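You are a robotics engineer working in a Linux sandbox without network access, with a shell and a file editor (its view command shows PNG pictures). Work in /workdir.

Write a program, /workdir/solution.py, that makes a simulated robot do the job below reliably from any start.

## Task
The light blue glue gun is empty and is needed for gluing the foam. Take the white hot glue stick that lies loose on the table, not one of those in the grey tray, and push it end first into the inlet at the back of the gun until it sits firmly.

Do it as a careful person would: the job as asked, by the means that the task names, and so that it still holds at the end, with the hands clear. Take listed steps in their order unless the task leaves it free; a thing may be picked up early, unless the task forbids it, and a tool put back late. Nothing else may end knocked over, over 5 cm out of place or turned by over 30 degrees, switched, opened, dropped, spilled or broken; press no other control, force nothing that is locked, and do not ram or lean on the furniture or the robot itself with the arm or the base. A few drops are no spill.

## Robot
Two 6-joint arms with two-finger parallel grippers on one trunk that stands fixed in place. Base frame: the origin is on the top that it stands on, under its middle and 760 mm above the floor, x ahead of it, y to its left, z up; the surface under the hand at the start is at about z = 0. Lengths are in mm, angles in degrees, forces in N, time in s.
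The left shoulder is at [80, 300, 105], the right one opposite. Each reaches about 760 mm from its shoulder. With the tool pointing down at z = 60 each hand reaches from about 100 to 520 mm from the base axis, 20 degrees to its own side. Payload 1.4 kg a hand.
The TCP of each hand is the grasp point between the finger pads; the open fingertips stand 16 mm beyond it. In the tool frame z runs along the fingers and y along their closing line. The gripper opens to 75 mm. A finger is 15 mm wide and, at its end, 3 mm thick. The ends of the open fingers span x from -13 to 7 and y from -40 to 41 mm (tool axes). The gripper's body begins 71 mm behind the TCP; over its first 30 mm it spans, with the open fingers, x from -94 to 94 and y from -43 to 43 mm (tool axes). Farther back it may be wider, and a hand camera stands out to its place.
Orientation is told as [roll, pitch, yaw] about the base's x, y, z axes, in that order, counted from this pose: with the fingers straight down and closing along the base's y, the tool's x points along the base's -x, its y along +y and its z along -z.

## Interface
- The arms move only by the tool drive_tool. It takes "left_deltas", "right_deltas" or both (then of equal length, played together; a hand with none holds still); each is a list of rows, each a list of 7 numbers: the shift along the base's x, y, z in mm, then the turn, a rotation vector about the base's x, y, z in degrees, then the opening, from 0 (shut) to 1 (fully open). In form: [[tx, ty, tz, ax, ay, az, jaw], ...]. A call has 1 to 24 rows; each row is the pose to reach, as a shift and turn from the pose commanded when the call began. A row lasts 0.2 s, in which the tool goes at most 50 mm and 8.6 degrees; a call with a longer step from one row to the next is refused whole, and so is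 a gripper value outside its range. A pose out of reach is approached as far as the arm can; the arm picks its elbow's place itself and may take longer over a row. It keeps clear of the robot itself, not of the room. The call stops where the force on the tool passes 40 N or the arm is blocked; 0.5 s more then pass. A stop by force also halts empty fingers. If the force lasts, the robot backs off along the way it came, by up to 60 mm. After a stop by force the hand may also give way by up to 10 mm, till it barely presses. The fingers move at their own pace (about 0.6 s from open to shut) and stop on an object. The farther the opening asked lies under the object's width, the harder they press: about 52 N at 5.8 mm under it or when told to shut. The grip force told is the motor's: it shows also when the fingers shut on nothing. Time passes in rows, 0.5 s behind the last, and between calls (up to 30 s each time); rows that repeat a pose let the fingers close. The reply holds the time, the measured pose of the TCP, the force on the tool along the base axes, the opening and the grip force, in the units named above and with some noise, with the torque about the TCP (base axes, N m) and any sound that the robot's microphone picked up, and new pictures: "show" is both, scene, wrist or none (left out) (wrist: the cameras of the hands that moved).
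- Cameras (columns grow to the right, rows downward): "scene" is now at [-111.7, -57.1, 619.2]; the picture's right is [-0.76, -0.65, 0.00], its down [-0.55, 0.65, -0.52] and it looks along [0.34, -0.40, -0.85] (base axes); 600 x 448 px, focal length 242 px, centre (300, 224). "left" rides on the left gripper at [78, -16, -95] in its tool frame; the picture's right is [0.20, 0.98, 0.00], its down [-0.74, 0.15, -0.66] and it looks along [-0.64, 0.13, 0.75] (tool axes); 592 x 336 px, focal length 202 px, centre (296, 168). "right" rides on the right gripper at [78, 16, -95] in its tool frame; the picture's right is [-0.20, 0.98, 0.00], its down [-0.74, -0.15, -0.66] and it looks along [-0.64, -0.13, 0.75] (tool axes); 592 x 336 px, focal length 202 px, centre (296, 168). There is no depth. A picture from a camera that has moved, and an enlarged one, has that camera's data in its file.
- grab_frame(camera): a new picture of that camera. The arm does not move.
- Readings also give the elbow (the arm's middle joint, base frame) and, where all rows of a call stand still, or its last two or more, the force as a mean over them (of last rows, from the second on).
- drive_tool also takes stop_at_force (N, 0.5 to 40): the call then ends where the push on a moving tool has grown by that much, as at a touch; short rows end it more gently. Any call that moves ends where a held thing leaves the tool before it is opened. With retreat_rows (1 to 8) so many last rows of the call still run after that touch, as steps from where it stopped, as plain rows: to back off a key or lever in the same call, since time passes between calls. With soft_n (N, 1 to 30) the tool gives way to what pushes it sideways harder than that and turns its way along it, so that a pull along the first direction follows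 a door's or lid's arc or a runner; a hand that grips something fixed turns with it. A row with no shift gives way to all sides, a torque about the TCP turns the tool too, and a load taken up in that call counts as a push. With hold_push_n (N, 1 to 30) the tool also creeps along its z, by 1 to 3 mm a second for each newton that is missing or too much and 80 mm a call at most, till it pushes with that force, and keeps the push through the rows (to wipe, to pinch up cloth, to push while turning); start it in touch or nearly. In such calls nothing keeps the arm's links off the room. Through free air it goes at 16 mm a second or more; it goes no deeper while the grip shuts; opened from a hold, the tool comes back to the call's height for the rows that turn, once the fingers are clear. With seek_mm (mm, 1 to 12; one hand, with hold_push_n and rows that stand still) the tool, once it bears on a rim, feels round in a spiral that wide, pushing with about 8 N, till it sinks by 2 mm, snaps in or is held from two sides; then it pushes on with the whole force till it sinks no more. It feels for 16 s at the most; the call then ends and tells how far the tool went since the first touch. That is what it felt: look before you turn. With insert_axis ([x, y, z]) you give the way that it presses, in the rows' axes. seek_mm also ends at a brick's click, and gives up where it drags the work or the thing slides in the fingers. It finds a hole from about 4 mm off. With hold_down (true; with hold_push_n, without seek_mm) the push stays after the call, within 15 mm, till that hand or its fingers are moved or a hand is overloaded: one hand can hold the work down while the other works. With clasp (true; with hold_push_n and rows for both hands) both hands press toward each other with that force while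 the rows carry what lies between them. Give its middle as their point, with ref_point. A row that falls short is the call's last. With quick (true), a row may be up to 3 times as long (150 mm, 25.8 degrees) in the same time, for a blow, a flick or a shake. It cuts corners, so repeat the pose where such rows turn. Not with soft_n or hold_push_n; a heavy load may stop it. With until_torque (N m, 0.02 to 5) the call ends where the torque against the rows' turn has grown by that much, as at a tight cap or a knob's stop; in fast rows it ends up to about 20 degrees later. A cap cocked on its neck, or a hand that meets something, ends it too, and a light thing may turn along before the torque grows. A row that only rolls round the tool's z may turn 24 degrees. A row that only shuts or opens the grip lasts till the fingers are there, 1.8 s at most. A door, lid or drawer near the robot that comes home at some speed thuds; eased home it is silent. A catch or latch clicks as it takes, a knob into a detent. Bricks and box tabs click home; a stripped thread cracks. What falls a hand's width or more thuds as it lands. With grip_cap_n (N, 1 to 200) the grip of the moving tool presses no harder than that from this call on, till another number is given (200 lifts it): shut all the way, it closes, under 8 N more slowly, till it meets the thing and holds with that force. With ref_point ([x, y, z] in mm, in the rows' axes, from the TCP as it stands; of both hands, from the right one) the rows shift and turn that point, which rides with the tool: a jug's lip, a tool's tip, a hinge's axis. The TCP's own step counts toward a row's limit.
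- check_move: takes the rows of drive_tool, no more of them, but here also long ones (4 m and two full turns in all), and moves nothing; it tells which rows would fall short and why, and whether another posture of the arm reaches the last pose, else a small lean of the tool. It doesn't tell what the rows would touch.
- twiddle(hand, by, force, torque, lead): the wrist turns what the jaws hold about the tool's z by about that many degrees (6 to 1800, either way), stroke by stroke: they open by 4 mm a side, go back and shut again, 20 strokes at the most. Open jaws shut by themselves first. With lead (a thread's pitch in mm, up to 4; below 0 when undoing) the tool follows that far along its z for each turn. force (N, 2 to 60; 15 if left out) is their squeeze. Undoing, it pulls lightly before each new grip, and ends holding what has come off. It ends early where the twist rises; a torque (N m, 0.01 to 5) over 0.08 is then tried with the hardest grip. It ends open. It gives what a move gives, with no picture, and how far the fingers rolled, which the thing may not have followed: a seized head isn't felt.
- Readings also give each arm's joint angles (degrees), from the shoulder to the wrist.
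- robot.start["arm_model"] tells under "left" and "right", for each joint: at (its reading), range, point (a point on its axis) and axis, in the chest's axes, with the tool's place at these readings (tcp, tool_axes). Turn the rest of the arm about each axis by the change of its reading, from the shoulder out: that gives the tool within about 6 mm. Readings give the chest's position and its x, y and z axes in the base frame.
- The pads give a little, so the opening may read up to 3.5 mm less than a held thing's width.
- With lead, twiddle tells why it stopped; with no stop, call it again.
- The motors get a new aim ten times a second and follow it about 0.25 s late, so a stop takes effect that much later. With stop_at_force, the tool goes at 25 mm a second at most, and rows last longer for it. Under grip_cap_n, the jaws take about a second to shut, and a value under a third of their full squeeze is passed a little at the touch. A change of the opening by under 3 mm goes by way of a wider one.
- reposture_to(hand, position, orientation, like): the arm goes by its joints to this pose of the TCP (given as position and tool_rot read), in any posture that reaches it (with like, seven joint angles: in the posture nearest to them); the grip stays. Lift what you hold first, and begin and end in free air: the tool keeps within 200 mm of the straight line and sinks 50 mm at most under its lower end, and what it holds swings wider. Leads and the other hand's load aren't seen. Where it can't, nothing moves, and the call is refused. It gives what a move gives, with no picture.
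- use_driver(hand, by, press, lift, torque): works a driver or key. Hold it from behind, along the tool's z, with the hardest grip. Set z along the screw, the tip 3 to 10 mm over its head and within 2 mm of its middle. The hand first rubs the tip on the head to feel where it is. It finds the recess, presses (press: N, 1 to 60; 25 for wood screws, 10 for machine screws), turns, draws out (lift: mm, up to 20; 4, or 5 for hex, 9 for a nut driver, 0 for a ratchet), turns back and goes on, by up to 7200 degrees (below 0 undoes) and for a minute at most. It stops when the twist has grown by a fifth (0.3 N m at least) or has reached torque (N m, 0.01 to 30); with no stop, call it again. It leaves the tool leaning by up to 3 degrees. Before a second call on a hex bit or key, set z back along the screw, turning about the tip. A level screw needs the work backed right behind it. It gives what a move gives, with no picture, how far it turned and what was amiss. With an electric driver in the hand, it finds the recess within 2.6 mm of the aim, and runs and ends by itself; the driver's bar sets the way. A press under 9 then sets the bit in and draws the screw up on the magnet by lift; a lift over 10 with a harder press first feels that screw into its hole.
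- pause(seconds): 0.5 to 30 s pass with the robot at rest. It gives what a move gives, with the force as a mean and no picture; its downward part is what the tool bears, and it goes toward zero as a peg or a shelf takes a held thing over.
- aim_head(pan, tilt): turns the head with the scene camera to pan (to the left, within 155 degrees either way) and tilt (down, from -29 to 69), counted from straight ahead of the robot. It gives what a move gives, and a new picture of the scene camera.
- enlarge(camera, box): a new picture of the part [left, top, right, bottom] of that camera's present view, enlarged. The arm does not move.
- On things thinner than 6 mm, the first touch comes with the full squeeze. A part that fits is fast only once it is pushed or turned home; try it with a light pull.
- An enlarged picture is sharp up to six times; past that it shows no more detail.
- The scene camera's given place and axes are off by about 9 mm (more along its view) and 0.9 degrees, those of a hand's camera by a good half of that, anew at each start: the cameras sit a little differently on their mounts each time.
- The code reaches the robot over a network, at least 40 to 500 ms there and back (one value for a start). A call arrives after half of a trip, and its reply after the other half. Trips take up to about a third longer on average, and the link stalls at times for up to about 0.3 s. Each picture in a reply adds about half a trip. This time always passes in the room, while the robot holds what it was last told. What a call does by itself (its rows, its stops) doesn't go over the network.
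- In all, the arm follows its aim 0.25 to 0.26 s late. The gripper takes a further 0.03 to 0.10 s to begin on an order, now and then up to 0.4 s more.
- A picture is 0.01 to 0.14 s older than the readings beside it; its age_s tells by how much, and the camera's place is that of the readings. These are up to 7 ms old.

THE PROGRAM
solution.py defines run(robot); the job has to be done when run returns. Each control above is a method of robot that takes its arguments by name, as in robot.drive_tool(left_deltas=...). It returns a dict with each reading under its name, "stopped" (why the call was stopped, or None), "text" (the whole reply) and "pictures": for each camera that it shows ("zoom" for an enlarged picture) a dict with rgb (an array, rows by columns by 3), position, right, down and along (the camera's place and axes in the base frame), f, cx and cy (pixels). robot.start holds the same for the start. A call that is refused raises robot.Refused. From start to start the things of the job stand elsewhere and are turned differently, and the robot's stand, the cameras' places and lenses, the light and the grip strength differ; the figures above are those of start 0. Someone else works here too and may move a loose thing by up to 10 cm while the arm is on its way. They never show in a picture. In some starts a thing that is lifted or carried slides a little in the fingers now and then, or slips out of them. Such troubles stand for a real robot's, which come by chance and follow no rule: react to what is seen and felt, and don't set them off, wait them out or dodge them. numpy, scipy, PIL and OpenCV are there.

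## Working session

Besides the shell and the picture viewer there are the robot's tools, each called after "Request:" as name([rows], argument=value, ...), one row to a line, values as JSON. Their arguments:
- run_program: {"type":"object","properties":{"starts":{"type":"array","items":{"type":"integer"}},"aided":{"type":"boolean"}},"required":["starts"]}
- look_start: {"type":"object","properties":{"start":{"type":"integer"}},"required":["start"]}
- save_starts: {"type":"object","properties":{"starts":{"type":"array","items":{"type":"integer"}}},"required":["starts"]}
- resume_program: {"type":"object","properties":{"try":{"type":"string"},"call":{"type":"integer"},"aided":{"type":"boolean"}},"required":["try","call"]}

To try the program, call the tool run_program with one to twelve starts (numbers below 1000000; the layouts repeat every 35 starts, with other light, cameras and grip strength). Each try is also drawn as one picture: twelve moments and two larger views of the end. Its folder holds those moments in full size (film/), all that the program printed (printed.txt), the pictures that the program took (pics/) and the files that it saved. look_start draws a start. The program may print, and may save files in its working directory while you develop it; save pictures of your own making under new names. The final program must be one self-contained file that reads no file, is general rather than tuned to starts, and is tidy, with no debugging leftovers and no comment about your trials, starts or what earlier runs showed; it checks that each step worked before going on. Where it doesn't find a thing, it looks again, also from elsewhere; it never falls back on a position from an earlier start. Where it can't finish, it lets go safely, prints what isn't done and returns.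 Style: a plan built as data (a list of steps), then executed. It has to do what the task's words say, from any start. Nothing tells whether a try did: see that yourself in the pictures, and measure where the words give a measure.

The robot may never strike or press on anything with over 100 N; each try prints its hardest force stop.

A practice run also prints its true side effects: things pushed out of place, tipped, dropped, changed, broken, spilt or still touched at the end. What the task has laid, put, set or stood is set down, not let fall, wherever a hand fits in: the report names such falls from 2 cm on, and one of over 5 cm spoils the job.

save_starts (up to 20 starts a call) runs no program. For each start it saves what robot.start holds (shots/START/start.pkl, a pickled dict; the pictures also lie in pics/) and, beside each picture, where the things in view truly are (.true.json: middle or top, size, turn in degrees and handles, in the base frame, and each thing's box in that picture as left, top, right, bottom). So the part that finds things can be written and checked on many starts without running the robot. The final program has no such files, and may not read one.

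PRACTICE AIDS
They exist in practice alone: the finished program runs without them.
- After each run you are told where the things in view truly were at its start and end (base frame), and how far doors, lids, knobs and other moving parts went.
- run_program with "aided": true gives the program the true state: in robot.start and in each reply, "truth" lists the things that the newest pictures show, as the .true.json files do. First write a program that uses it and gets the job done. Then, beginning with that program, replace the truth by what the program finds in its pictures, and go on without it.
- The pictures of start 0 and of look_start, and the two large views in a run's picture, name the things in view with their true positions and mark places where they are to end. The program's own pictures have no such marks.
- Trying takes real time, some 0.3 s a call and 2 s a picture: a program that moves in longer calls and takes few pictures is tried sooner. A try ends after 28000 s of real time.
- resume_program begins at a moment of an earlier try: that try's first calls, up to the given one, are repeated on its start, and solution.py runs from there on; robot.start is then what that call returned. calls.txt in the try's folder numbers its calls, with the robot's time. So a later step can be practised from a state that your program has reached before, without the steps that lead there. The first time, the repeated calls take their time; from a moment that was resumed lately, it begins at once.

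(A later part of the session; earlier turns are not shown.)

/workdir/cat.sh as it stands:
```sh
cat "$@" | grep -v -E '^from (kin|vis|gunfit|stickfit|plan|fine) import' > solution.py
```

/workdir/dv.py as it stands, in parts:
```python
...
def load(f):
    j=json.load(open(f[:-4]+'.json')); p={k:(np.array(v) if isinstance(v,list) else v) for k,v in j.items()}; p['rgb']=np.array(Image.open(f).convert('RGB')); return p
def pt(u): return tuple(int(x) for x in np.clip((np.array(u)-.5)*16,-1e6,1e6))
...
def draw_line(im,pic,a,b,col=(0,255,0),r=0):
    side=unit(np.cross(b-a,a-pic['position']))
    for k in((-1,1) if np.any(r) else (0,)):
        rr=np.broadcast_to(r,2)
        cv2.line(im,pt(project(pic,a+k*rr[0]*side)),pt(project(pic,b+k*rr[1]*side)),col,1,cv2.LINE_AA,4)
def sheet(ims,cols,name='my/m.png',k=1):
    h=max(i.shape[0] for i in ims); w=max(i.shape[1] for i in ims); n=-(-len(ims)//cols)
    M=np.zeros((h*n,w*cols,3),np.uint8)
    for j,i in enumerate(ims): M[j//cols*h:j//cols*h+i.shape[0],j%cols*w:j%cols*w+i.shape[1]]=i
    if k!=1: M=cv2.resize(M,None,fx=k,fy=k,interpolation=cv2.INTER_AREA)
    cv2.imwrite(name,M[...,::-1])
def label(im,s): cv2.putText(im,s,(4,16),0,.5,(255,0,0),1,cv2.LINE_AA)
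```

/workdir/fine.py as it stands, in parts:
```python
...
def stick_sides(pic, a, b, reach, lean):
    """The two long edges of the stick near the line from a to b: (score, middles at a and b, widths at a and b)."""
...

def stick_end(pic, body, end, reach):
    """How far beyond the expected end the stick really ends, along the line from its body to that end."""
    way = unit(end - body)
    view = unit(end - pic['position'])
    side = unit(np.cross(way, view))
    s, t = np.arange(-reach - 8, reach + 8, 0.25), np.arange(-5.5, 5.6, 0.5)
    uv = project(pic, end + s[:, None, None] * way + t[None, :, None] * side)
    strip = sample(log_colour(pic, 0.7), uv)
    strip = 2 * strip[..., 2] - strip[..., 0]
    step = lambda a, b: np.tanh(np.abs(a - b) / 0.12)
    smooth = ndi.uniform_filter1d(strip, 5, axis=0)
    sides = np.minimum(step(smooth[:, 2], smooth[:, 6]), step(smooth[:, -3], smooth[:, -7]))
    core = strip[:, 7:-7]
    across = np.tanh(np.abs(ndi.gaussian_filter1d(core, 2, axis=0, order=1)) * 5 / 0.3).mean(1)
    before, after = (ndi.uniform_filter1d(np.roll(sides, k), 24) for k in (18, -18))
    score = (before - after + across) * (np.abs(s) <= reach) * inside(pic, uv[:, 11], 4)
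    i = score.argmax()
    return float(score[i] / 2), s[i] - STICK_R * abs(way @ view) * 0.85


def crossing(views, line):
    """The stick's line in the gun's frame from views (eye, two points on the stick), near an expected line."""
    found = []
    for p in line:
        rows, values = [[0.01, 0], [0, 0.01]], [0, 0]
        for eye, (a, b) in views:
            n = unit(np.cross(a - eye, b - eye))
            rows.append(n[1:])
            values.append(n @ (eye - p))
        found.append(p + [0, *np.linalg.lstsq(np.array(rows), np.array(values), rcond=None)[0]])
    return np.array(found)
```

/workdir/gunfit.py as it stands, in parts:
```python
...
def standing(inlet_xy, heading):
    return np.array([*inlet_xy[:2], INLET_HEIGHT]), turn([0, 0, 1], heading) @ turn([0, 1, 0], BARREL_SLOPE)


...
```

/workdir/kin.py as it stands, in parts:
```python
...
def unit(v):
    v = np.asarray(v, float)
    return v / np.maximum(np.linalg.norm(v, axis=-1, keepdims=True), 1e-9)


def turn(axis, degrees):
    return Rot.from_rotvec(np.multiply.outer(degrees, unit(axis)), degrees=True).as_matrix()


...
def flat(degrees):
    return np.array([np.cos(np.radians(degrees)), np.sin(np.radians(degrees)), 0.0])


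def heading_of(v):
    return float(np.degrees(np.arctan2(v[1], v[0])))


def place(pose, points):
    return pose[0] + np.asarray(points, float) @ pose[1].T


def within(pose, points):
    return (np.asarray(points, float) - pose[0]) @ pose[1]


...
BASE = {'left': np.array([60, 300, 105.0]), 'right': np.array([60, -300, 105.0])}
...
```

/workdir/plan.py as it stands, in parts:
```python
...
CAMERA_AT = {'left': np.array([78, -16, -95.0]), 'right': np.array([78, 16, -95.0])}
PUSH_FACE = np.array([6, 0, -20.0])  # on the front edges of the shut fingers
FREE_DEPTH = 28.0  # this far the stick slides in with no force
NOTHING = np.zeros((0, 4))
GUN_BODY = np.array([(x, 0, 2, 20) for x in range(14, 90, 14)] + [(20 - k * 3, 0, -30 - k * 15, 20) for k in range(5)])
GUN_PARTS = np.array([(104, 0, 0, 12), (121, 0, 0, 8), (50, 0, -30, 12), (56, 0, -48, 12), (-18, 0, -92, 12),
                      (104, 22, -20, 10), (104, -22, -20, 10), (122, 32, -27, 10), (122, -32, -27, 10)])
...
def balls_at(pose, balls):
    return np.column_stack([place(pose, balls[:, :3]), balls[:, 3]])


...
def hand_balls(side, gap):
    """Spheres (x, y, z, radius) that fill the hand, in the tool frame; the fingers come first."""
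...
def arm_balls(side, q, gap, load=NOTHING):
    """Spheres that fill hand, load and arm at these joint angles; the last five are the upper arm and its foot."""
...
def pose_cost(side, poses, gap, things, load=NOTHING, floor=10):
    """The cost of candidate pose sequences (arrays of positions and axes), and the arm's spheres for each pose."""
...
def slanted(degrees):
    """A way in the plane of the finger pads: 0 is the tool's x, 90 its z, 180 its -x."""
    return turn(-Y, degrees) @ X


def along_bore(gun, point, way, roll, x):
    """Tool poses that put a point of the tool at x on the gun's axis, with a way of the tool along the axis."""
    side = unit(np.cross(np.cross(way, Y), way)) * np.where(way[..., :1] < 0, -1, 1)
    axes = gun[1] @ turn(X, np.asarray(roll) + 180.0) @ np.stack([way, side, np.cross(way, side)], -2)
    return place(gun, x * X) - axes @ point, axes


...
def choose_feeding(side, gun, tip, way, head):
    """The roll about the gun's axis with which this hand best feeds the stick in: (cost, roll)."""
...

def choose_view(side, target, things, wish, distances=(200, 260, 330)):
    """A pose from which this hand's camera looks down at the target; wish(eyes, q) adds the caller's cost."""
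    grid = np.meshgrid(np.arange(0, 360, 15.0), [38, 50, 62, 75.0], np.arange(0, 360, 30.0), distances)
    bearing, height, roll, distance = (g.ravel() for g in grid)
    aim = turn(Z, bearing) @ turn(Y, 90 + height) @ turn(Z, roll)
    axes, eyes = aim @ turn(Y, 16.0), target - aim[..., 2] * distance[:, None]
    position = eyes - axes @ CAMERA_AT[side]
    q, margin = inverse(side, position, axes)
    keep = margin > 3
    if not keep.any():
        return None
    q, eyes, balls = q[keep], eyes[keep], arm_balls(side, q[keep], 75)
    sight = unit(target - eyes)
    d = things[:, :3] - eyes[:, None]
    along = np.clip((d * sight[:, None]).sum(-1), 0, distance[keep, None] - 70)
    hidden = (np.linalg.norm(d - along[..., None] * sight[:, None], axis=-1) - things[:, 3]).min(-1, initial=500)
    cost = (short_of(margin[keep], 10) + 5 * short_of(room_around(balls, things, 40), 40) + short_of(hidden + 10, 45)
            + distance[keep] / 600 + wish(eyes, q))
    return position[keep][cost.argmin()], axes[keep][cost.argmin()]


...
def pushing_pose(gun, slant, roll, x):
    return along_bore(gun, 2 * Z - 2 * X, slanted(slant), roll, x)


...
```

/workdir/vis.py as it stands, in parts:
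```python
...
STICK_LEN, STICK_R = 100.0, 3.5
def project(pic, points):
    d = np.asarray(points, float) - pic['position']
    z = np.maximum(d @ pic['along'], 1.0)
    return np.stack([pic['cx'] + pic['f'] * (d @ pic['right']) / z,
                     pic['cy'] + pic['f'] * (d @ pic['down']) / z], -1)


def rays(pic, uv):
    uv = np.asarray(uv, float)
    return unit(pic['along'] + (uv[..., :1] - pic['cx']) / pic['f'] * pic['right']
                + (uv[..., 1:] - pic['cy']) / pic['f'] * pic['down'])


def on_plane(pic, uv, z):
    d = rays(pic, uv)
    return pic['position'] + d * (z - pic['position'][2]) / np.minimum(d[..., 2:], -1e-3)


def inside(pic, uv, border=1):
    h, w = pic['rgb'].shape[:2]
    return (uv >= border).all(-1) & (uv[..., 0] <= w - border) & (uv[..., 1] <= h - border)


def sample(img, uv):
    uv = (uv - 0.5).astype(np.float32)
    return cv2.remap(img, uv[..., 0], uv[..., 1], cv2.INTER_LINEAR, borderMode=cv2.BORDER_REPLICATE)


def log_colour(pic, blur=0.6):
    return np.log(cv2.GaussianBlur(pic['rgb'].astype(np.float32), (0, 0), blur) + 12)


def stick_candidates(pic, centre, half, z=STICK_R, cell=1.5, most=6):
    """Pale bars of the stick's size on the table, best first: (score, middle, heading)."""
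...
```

View /workdir/my/m.png

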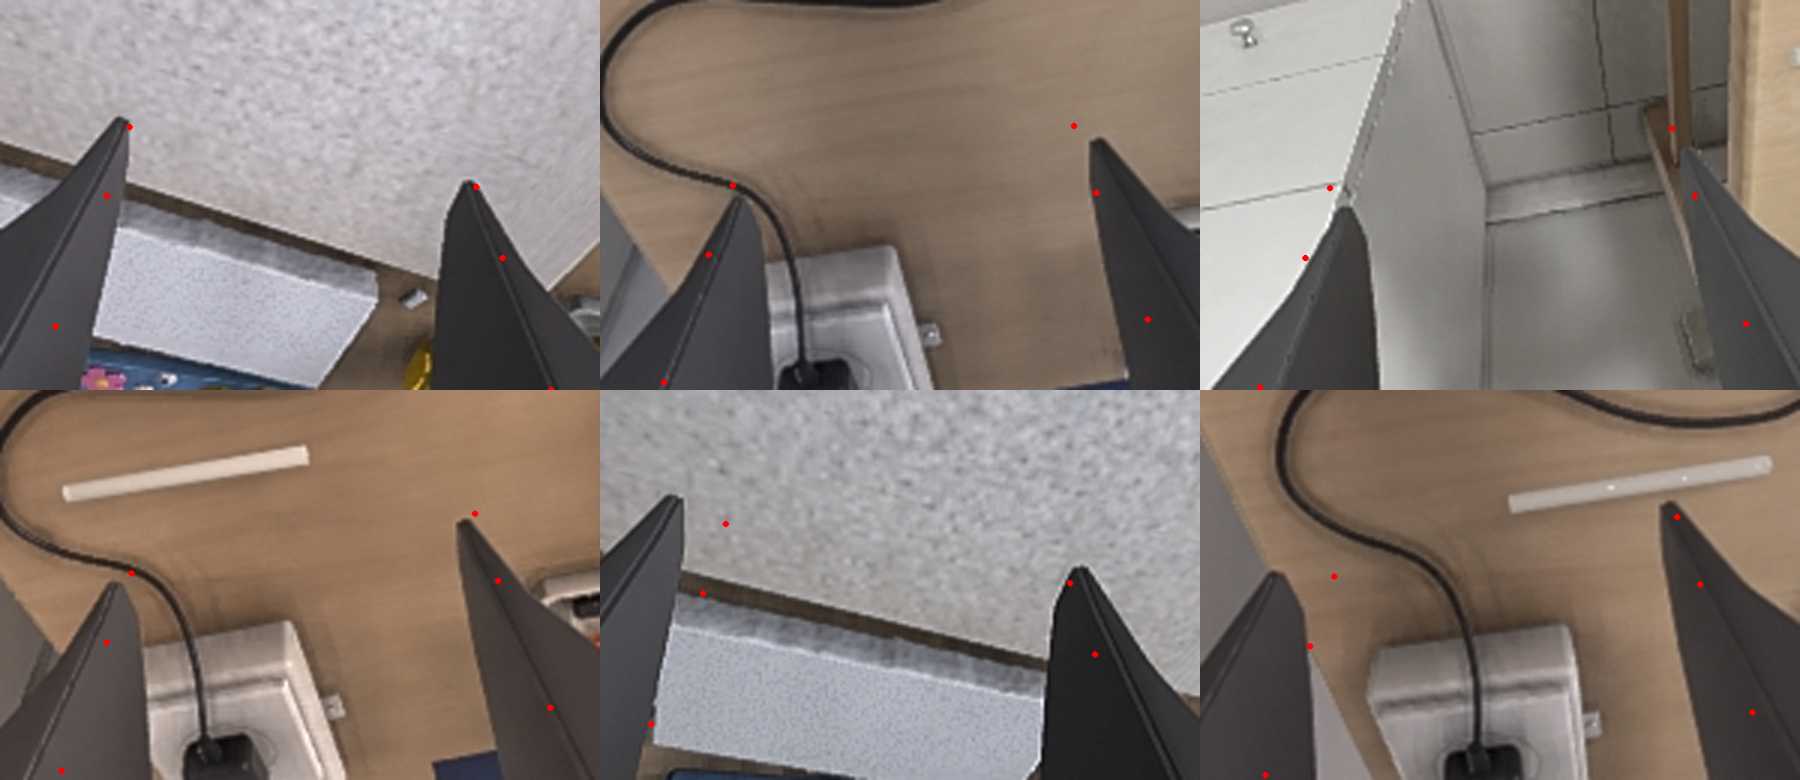

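```bash
cd /workdir && cat >> fine.py <<'E'


FINGER_END = np.array([4.0, 1.5, 16.0])  # a finger's front corner, its y counted from the pad
FINGER_OUTLINES = ([(-22, 29), (-1.5, 0), (2, 0.5), (6.3, 10.7), (9, 32)], [(2, 35), (-2, 9), (-2, 1), (2, 0), (21, 29)])


def camera_by_fingers(pic, gap):
    """Where a hand's camera really sits, from the open fingertips in a picture posed in the tool frame."""
    light = np.log(cv2.GaussianBlur(pic['rgb'].astype(np.float32).mean(2), (0, 0), 0.6) + 12)
    near = np.sign(pic['position'][1])
    corners = np.array([(FINGER_END + gap / 2 * Y) * [1, s, 1] for s in (-near, near)])
    expected = project(pic, corners)
    grid = np.stack(np.meshgrid(np.arange(-30, 30, 0.5), np.arange(-24, 24, 0.5)), -1)
    found = []
    for at, line in zip(expected, np.array(FINGER_OUTLINES)):
        score = 0
        for a, b in zip(line, line[1:]):
            out = 1.7 * unit((b - a)[::-1] * [1, -1])
            for point in np.linspace(a, b, int(np.linalg.norm(b - a) / 2) + 3)[1:-1]:
                there, here = (sample(light, at + grid + (point + k * out) * [near, 1]) for k in (1, -1))
                score = score + np.tanh((there - here) / 0.5) / (1 + point[1] / 30)
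        tops = np.argwhere(score == ndi.maximum_filter(score, 9))
        found.append(sorted(((score[i, j], *(at + grid[i, j])) for i, j in tops), reverse=True)[:5])
    best = (0.0, pic['position'])
    for pair in ((a, b) for a in found[0] for b in found[1]):
        across = np.eye(3) - np.einsum('ni,nj->nij', *[rays(pic, np.array(pair)[:, 1:])] * 2)
        eye = np.linalg.solve(across.sum(0), np.einsum('nij,nj->i', across, corners))
        miss = np.linalg.norm(np.einsum('nij,nj->ni', across, corners - eye))
        score = min(pair[0][0], pair[1][0]) / 28
        if miss < 3 and np.linalg.norm(eye - pic['position']) < 35 and score > best[0]:
            best = (score, eye)
    return best


def posed_in(pose, pic):
    """The picture with its camera's place and axes told in another frame."""
    return {**pic, 'position': within(pose, pic['position']), **{k: pic[k] @ pose[1] for k in ('right', 'down', 'along')}}


def posed_by(pose, pic):
    """The reverse of posed_in."""
    return {**pic, 'position': place(pose, pic['position']), **{k: pose[1] @ pic[k] for k in ('right', 'down', 'along')}}
E
cat > t.py <<'E'
from dv import *
ims=[];D=[]
for n in range(35):
  for side in('left','right'):
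    s=pickle.load(open(f'shots/{n}/start.pkl','rb')); p=s['pictures'][side]
    T=(np.array(s[side+'_position']),Rot.from_euler('xyz',s[side+'_tool_rot'],degrees=True).as_matrix()@np.diag([-1,1,-1.]))
    p=posed_in(T,p); sc,eye=camera_by_fingers(p,75); D.append((sc,*(eye-p['position']),*p['position']*[1,1 if side=='right' else -1,1],*p['along']*[1,1 if side=='right' else -1,1])); p['position']=eye
    k=1.5; im=cv2.resize(p['rgb'][100:190,196:396],None,fx=k,fy=k,interpolation=cv2.INTER_CUBIC)
    for P in[(4,39,16),(4,-39,16)]: cv2.circle(im,pt((project(p,P)-[196,100])*k),30,(255,0,0),-1,cv2.LINE_AA,4)
    label(im,'%d %.2f'%(n,sc)); ims.append((sc,im))
D=np.array(D); print(D.mean(0).round(3),D.std(0).round(3),np.sort(D[:,0]).round(2)[:12])
sheet([i for s,i in sorted(ims,key=lambda t:t[0])[:20]],5)
E
python3 t.py
```

```text
[  0.639  -1.784  -0.35    3.137  77.841  16.187 -96.258  -0.643  -0.133
   0.754] [1.420e-01 6.252e+00 3.415e+00 5.384e+00 5.460e-01 6.160e-01 8.750e-01
 1.000e-03 1.000e-03 1.000e-03] [0.26 0.27 0.28 0.29 0.37 0.41 0.41 0.42 0.42 0.46 0.48 0.52]
```

View /workdir/my/m.png

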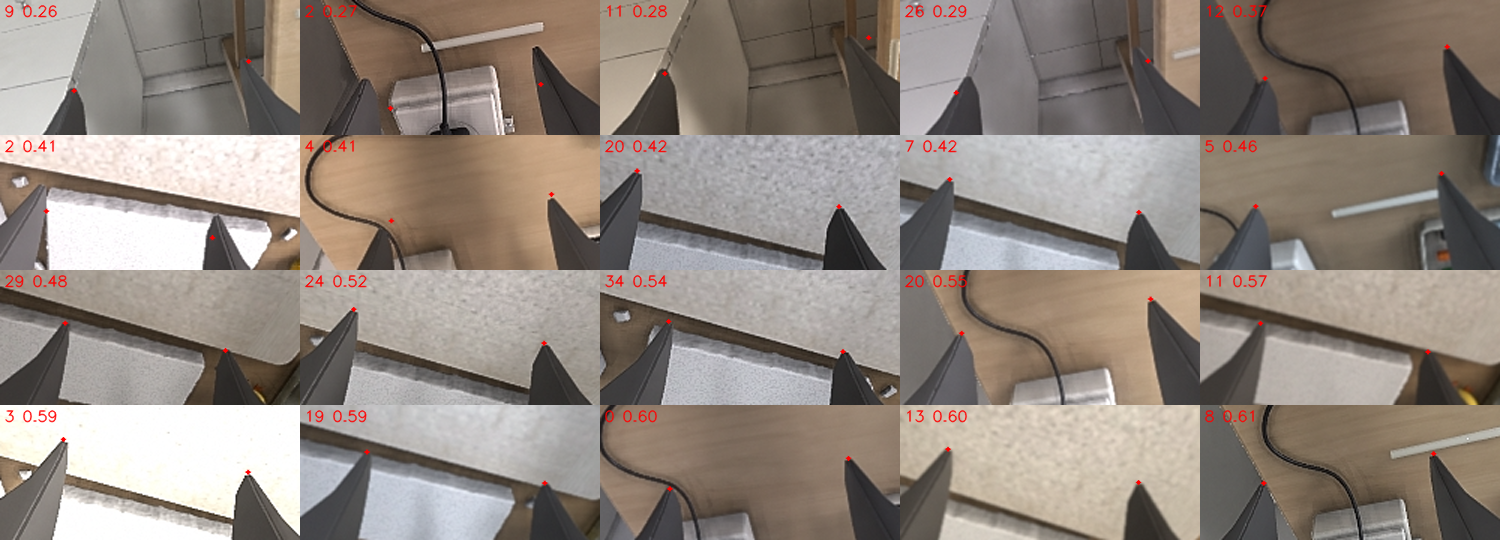

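```bash
cd /workdir
python3 - <<'E'
s=open('fine.py').read()
s=s.replace("FINGER_END = np.array([4.0, 1.5, 16.0])","FINGER_END = np.array([4.0, 2.4, 16.0])")
a=s.index('def stick_end'); b=s.index('def crossing')
s=s[:a]+'''def stick_end(pic, body, end, short, long):
    """Where the stick ends, up to so much short of or beyond the expected end: (score, distance beyond it)."""
    way, view = unit(end - body), unit(end - pic['position'])
    side = unit(np.cross(way, view))
    stretch = 1 / max(0.4, np.linalg.norm(np.cross(way, view)))
    bulge = 0.85 * STICK_R * abs(way @ view) * stretch
    s, t = bulge + np.arange(-short - 9 * stretch, long + 9 * stretch, 0.25 * stretch), np.arange(-5.5, 5.6, 0.5)
    uv = project(pic, end + s[:, None, None] * way + t[None, :, None] * side)
    strip = sample(log_colour(pic, 0.7), uv)
    strip = 2 * strip[..., 2] - strip[..., 0]
    smooth = ndi.uniform_filter1d(strip, 5, axis=0)
    sides = np.tanh(np.minimum(np.abs(smooth[:, 2] - smooth[:, 6]), np.abs(smooth[:, -3] - smooth[:, -7])) / 0.12)
    across = np.tanh(np.abs(ndi.gaussian_filter1d(strip[:, 7:-7], 2, axis=0, order=1)) * 5 / 0.3).mean(1)
    before, after = (ndi.uniform_filter1d(np.roll(sides, k), 24) for k in (18, -18))
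    score = (before - after + across) * (s - bulge >= -short) * (s - bulge <= long) * inside(pic, uv[:, 11], 6)
    return float(score.max() / 2), s[score.argmax()] - bulge


def lying_stick(pic, ends, reach, lean=8):
    """Measures a stick that lies about between two ends: (score of its sides, of each end, the ends, the width)."""
    middle, way = ends.mean(0), unit(ends[1] - ends[0])
    score, line, widths = stick_sides(pic, middle - 42 * way, middle + 42 * way, reach, lean)
    a, b = on_plane(pic, project(pic, line), middle[2])
    ends = (a + b) / 2 + np.outer([-0.5, 0.5], STICK_LEN * unit(b - a))
    found = [stick_end(pic, ends[1 - k], ends[k], reach + 8, reach + 8) for k in (0, 1)]
    scores, beyond = np.array(found).T
    return score, scores, ends + np.outer(beyond * [-1, 1], unit(b - a)), widths.mean()


def loose_stick_score(pic, ends, reach):
    """How much the thing about between two ends is like a glue stick that lies on the bare table: (score, ends)."""
    sides, tips, ends, width = lying_stick(pic, ends, reach)
    way, along = unit(ends[1] - ends[0]), np.linspace(*ends, 30)[2:-2]
    colour = sample(log_colour(pic), project(pic, along + np.outer([0, -8, 8], np.cross(Z, way))[:, None]))
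    warm = np.median(colour[..., 0] - colour[..., 2], axis=1)
    bare = np.clip((warm[1:].max() - warm[0]) / 0.06 + 0.3, 0, 1) * np.clip((warm[1:].max() + 0.05) / 0.1, 0, 1)
    length = np.clip(1.6 - abs(np.linalg.norm(ends[1] - ends[0]) - STICK_LEN) / 12, 0.3, 1)
    thick = np.clip(2.2 - abs(width - 2 * STICK_R - 0.1) / 0.7, 0, 1)
    return float(sides * bare * length * thick * np.clip(0.4 + tips.mean(), 0, 1)), ends


def clutter(pic, points):
    """At points of the table: how little it looks like bare wood, and how dark it is, each from 0 to 1."""
    colour = log_colour(pic)
    warm, light = colour[..., 0] - colour[..., 2], colour[..., 0]
    wood = np.percentile(warm, 75)
    uv = project(pic, points)
    rows = uv.reshape(-1, uv.shape[-2], 2)
    other = np.clip((wood - sample(warm, rows)) / 0.1 - 1, 0, 1).reshape(uv.shape[:-1])
    dark = np.clip((np.median(light[warm >= wood]) - sample(light, rows)) / 0.3 - 1.3, 0, 1).reshape(uv.shape[:-1])
    return other * inside(pic, uv), dark * inside(pic, uv)


'''+s[b:]
a=s.index('def crossing'); b=s.index('FINGER_END')
s=s[:a]+'''def crossing(planes, line):
    """Where planes (eye, normal) through the stick meet, near a line in the gun's frame: (line, spread, misfit)."""
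    eyes, normals = (np.array(part) for part in zip(*planes))
    rows = np.vstack([normals[:, 1:], 0.01 * np.eye(2)])
    values = np.vstack([(normals * eyes).sum(1)[:, None] - normals @ line.T, np.zeros((2, len(line)))])
    shift, _, _, spread = np.linalg.lstsq(rows, values, rcond=None)
    return line + np.insert(shift.T, 0, 0, axis=1), spread[-1], np.abs(rows @ shift - values)[:-2, 0].max()


'''+s[b:]
open('fine.py','w').write(s)
s=open('plan.py').read()
s=s.replace("PUSH_FACE = np.array([6, 0, -20.0])  # on the front edges of the shut fingers\n","PICK_POINT = np.array([-2, 0, 12.0])  # where the fingers pinch a stick that lies on the table\nPUSH_POINT = np.array([-2, 0, 3.0])  # where they pinch it to push it home\n")
s=s.replace("along_bore(gun, 2 * Z - 2 * X, slanted","along_bore(gun, PUSH_POINT, slanted")
s=s.replace("def choose_view(side, target, things, wish, distances=(200, 260, 330)):","def choose_view(side, target, things, wish, distances, load=NOTHING):")
s=s.replace("arm_balls(side, q[keep], 75)","arm_balls(side, q[keep], 8 if len(load) else 75, load)").replace("wish(eyes, q))","wish(eyes, q, balls))").replace("wish(eyes, q) adds","wish(eyes, q, spheres) adds")
s=s.replace('''def choose_view(''','''def lying_frame(tip, tail):
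    """A frame at the tip of a lying stick, with x along it and z up."""
    return tip, turn(Z, heading_of(tip - tail))


def picking_pose(tip, tail, slant, out, roll):
    """The pinch of a lying stick, out from its tip."""
    return along_bore(lying_frame(tip, tail), PICK_POINT, slanted(slant), roll, -np.asarray(out)[..., None])


def choose_pick(ends, gun, head, pic):
    """The best way to pick the stick up and feed it in: (cost, hand, index of the tip, slant, out, roll)."""
    outs, rolls = (g.ravel() for g in np.meshgrid([62, 68, 74, 80.0], [0, -8, 8, -16, 16, -24, 24.0]))
    things = balls_at(gun, np.vstack([GUN_BODY, GUN_PARTS]))
    prints = np.array([(x, s * y, 0) for x in range(-14, 15, 2) for y in (7, 10, 13, 16) for s in (1, -1)])
    best = []
    for side in BASE:
        for slant in (8, 22, 154, 168):
            feeding = choose_feeding(side, gun, PICK_POINT + 68 * slanted(slant), slanted(slant), head)[0]
            for k in (0, 1):
                grip = picking_pose(ends[k], ends[1 - k], slant, outs, rolls)
                cost, filled = pose_cost(side, [grip, (grip[0] + 50 * Z, grip[1])], 22, things, floor=-40)
                other, dark = clutter(pic, place(lying_frame(ends[k], ends[1 - k]), prints - outs[:, None, None] * X))
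                hand = filled[0][:, 2:-13]
                low = np.clip(1 - (hand[..., 2] - hand[..., 3]) / 25, 0, 2)
                beneath = (np.add(*clutter(pic, hand[..., :3] * [1, 1, 0])) * low).mean(-1)
                cost = (cost + feeding + 1.5 * other.mean(-1) + 12 * dark.mean(-1) + 3 * beneath + 2 * (rolls / 24) ** 2
                        + 0.3 * ((outs - 70) / 10) ** 2 + 0.3 * (slant > 90))
                best.append((cost.min(), side, k, slant, outs[cost.argmin()], rolls[cost.argmin()]))
    return min(best)


def choose_view(''')
s=s.replace("return place(gun, x * X) - axes @ point, axes","return place(gun, x * X) - axes @ point, axes")
open('plan.py','w').write(s)
E
cat > t.py <<'E'
from dv import *
from plan import *
L=pickle.load(open('my/layouts.pkl','rb')); head=np.array([-87,-31,624.]); ims=[]
for n in range(35,70):
    d=pickle.load(open(f'data/{n}.pkl','rb')); v=L[n%35]; pic=d['stick']
    C=stick_candidates(pic,v['stick'],70,cell=1)
    sc,c,deg=C[0]; ends=c+np.outer([-50,50],flat(deg)); t=time.time()
    q,ends=loose_stick_score(pic,ends,8); a=lying_stick(pic,ends,8)
    b=choose_pick(ends,standing(v['ring'],v['yaw']),head,d['wide'])
    print(n%35,v['yaw'],'q %.2f sides %.2f'%(q,a[0]),a[1].round(2),'len %.1f w %.1f'%(np.linalg.norm(ends[1]-ends[0]),a[3]),'| %.1f'%b[0],*b[1:],'%.1fs'%(time.time()-t))
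    im=pic['rgb'].copy(); draw_line(im,pic,*ends,r=3.5); P=picking_pose(ends[b[2]],ends[1-b[2]],*b[3:])
    for x in balls_at(P,hand_balls(b[1],22))[:24]: cv2.circle(im,pt(project(pic,x[:3]*[1,1,0])),60,(255,0,0),-1,cv2.LINE_AA,4)
    cv2.circle(im,pt(project(pic,ends[b[2]])),120,(0,0,255),-1,cv2.LINE_AA,4); label(im,str(n%35)); ims.append((q,n%35,im))
sheet([i for q,n,i in ims if n in(2,7,11,14,15,17,20,21,22,25,33,34)],4,k=.75)
E
python3 t.py
```

```text
0 68.0 q 1.00 sides 1.00 [0.59 0.96] len 98.8 w 6.6 | 5.3 right 1 168 62.0 24.0 0.6s
1 62.0 q 0.99 sides 0.99 [0.83 0.95] len 98.1 w 6.5 | 7.7 right 1 168 62.0 24.0 0.5s
2 -126.0 q 0.97 sides 1.00 [0.68 0.94] len 100.0 w 6.9 | 0.0 right 0 8 68.0 0.0 0.5s
3 82.0 q 1.00 sides 1.00 [0.8  0.93] len 99.8 w 6.8 | 0.3 right 0 8 68.0 0.0 0.6s
4 73.0 q 1.00 sides 1.00 [0.84 0.93] len 101.2 w 6.8 | 0.4 right 0 22 68.0 0.0 0.7s
5 -89.0 q 1.00 sides 1.00 [0.88 0.97] len 100.8 w 7.1 | 0.1 right 1 22 68.0 0.0 0.7s
6 84.0 q 1.00 sides 1.00 [0.76 0.92] len 100.0 w 6.8 | 1.7 right 1 168 62.0 8.0 0.7s
7 73.0 q 1.00 sides 1.00 [0.87 0.96] len 99.3 w 6.9 | 12.7 right 1 154 62.0 -24.0 0.6s
8 -113.0 q 1.00 sides 1.00 [0.91 0.97] len 101.1 w 6.9 | 0.0 right 1 8 68.0 0.0 0.6s
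9 178.0 q 0.99 sides 0.99 [0.88 0.97] len 98.4 w 6.7 | 0.1 right 0 8 68.0 0.0 0.7s
10 -116.0 q 1.00 sides 1.00 [0.93 0.94] len 103.2 w 7.1 | 0.0 right 1 8 68.0 0.0 0.6s
11 175.0 q 0.98 sides 0.98 [0.91 0.92] len 98.7 w 6.9 | 1.2 right 0 8 68.0 8.0 0.6s
12 55.0 q 0.99 sides 0.99 [0.76 0.95] len 99.6 w 6.8 | 0.6 left 1 8 68.0 -8.0 0.7s
13 10.0 q 1.00 sides 1.00 [0.86 0.94] len 99.8 w 6.8 | 0.9 left 1 8 68.0 -8.0 0.6s
14 -107.0 q 1.00 sides 1.00 [0.8  0.83] len 97.0 w 6.8 | 0.0 right 1 8 68.0 0.0 0.6s
15 -94.0 q 1.00 sides 1.00 [0.97 0.9 ] len 98.9 w 7.1 | 0.1 right 0 22 68.0 0.0 0.6s
16 63.0 q 0.99 sides 0.99 [0.85 0.9 ] len 98.5 w 6.5 | 1.7 right 0 22 68.0 0.0 0.5s
17 53.0 q 0.99 sides 0.99 [0.62 0.95] len 100.6 w 6.6 | 0.9 right 1 154 68.0 0.0 0.6s
18 64.0 q 1.00 sides 1.00 [0.89 0.94] len 99.1 w 6.7 | 4.0 right 1 168 62.0 16.0 0.5s
19 10.0 q 0.99 sides 0.99 [0.89 0.92] len 98.3 w 6.5 | 0.7 left 1 8 68.0 -8.0 0.7s
20 -179.0 q 1.00 sides 1.00 [0.94 0.93] len 98.0 w 7.1 | 0.2 right 1 8 68.0 0.0 0.7s
21 90.0 q 1.00 sides 1.00 [0.96 0.64] len 100.0 w 6.9 | 2.1 right 1 168 62.0 -8.0 0.7s
22 178.0 q 0.99 sides 0.99 [0.88 0.94] len 99.4 w 6.7 | 0.1 right 0 8 68.0 0.0 0.6s
23 -177.0 q 1.00 sides 1.00 [0.84 0.97] len 99.7 w 6.9 | 0.5 right 0 22 62.0 0.0 0.7s
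24 71.0 q 1.00 sides 1.00 [0.81 0.97] len 102.4 w 7.0 | 0.6 right 1 154 68.0 0.0 0.7s
25 178.0 q 1.00 sides 1.00 [0.94 0.94] len 98.9 w 7.4 | 1.5 right 1 8 62.0 8.0 0.7s
26 182.0 q 0.99 sides 0.99 [0.89 0.9 ] len 99.6 w 7.0 | 1.9 right 0 8 62.0 0.0 0.6s
27 -134.0 q 0.99 sides 0.99 [0.89 0.95] len 100.8 w 6.9 | 0.0 right 1 8 68.0 0.0 0.6s
28 -97.0 q 1.00 sides 1.00 [0.91 0.97] len 100.2 w 7.0 | 0.0 right 1 8 68.0 0.0 0.6s
29 58.0 q 1.00 sides 1.00 [0.83 0.97] len 102.7 w 7.0 | 2.4 left 1 8 62.0 -8.0 0.9s
30 -93.0 q 0.99 sides 0.99 [0.86 0.94] len 100.6 w 7.0 | 0.0 right 0 8 68.0 0.0 0.7s
31 93.0 q 1.00 sides 1.00 [0.67 0.88] len 97.8 w 6.8 | 3.3 right 1 168 62.0 -16.0 0.7s
32 -90.0 q 1.00 sides 1.00 [0.83 0.98] len 98.1 w 6.8 | 0.1 right 0 8 68.0 0.0 0.6s
33 83.0 q 1.00 sides 1.00 [0.71 0.97] len 99.2 w 6.6 | 1.1 right 0 22 68.0 -16.0 0.7s
34 -168.0 q 0.99 sides 0.98 [0.72 0.9 ] len 98.4 w 7.3 | 0.7 right 1 8 62.0 8.0 0.8s
```

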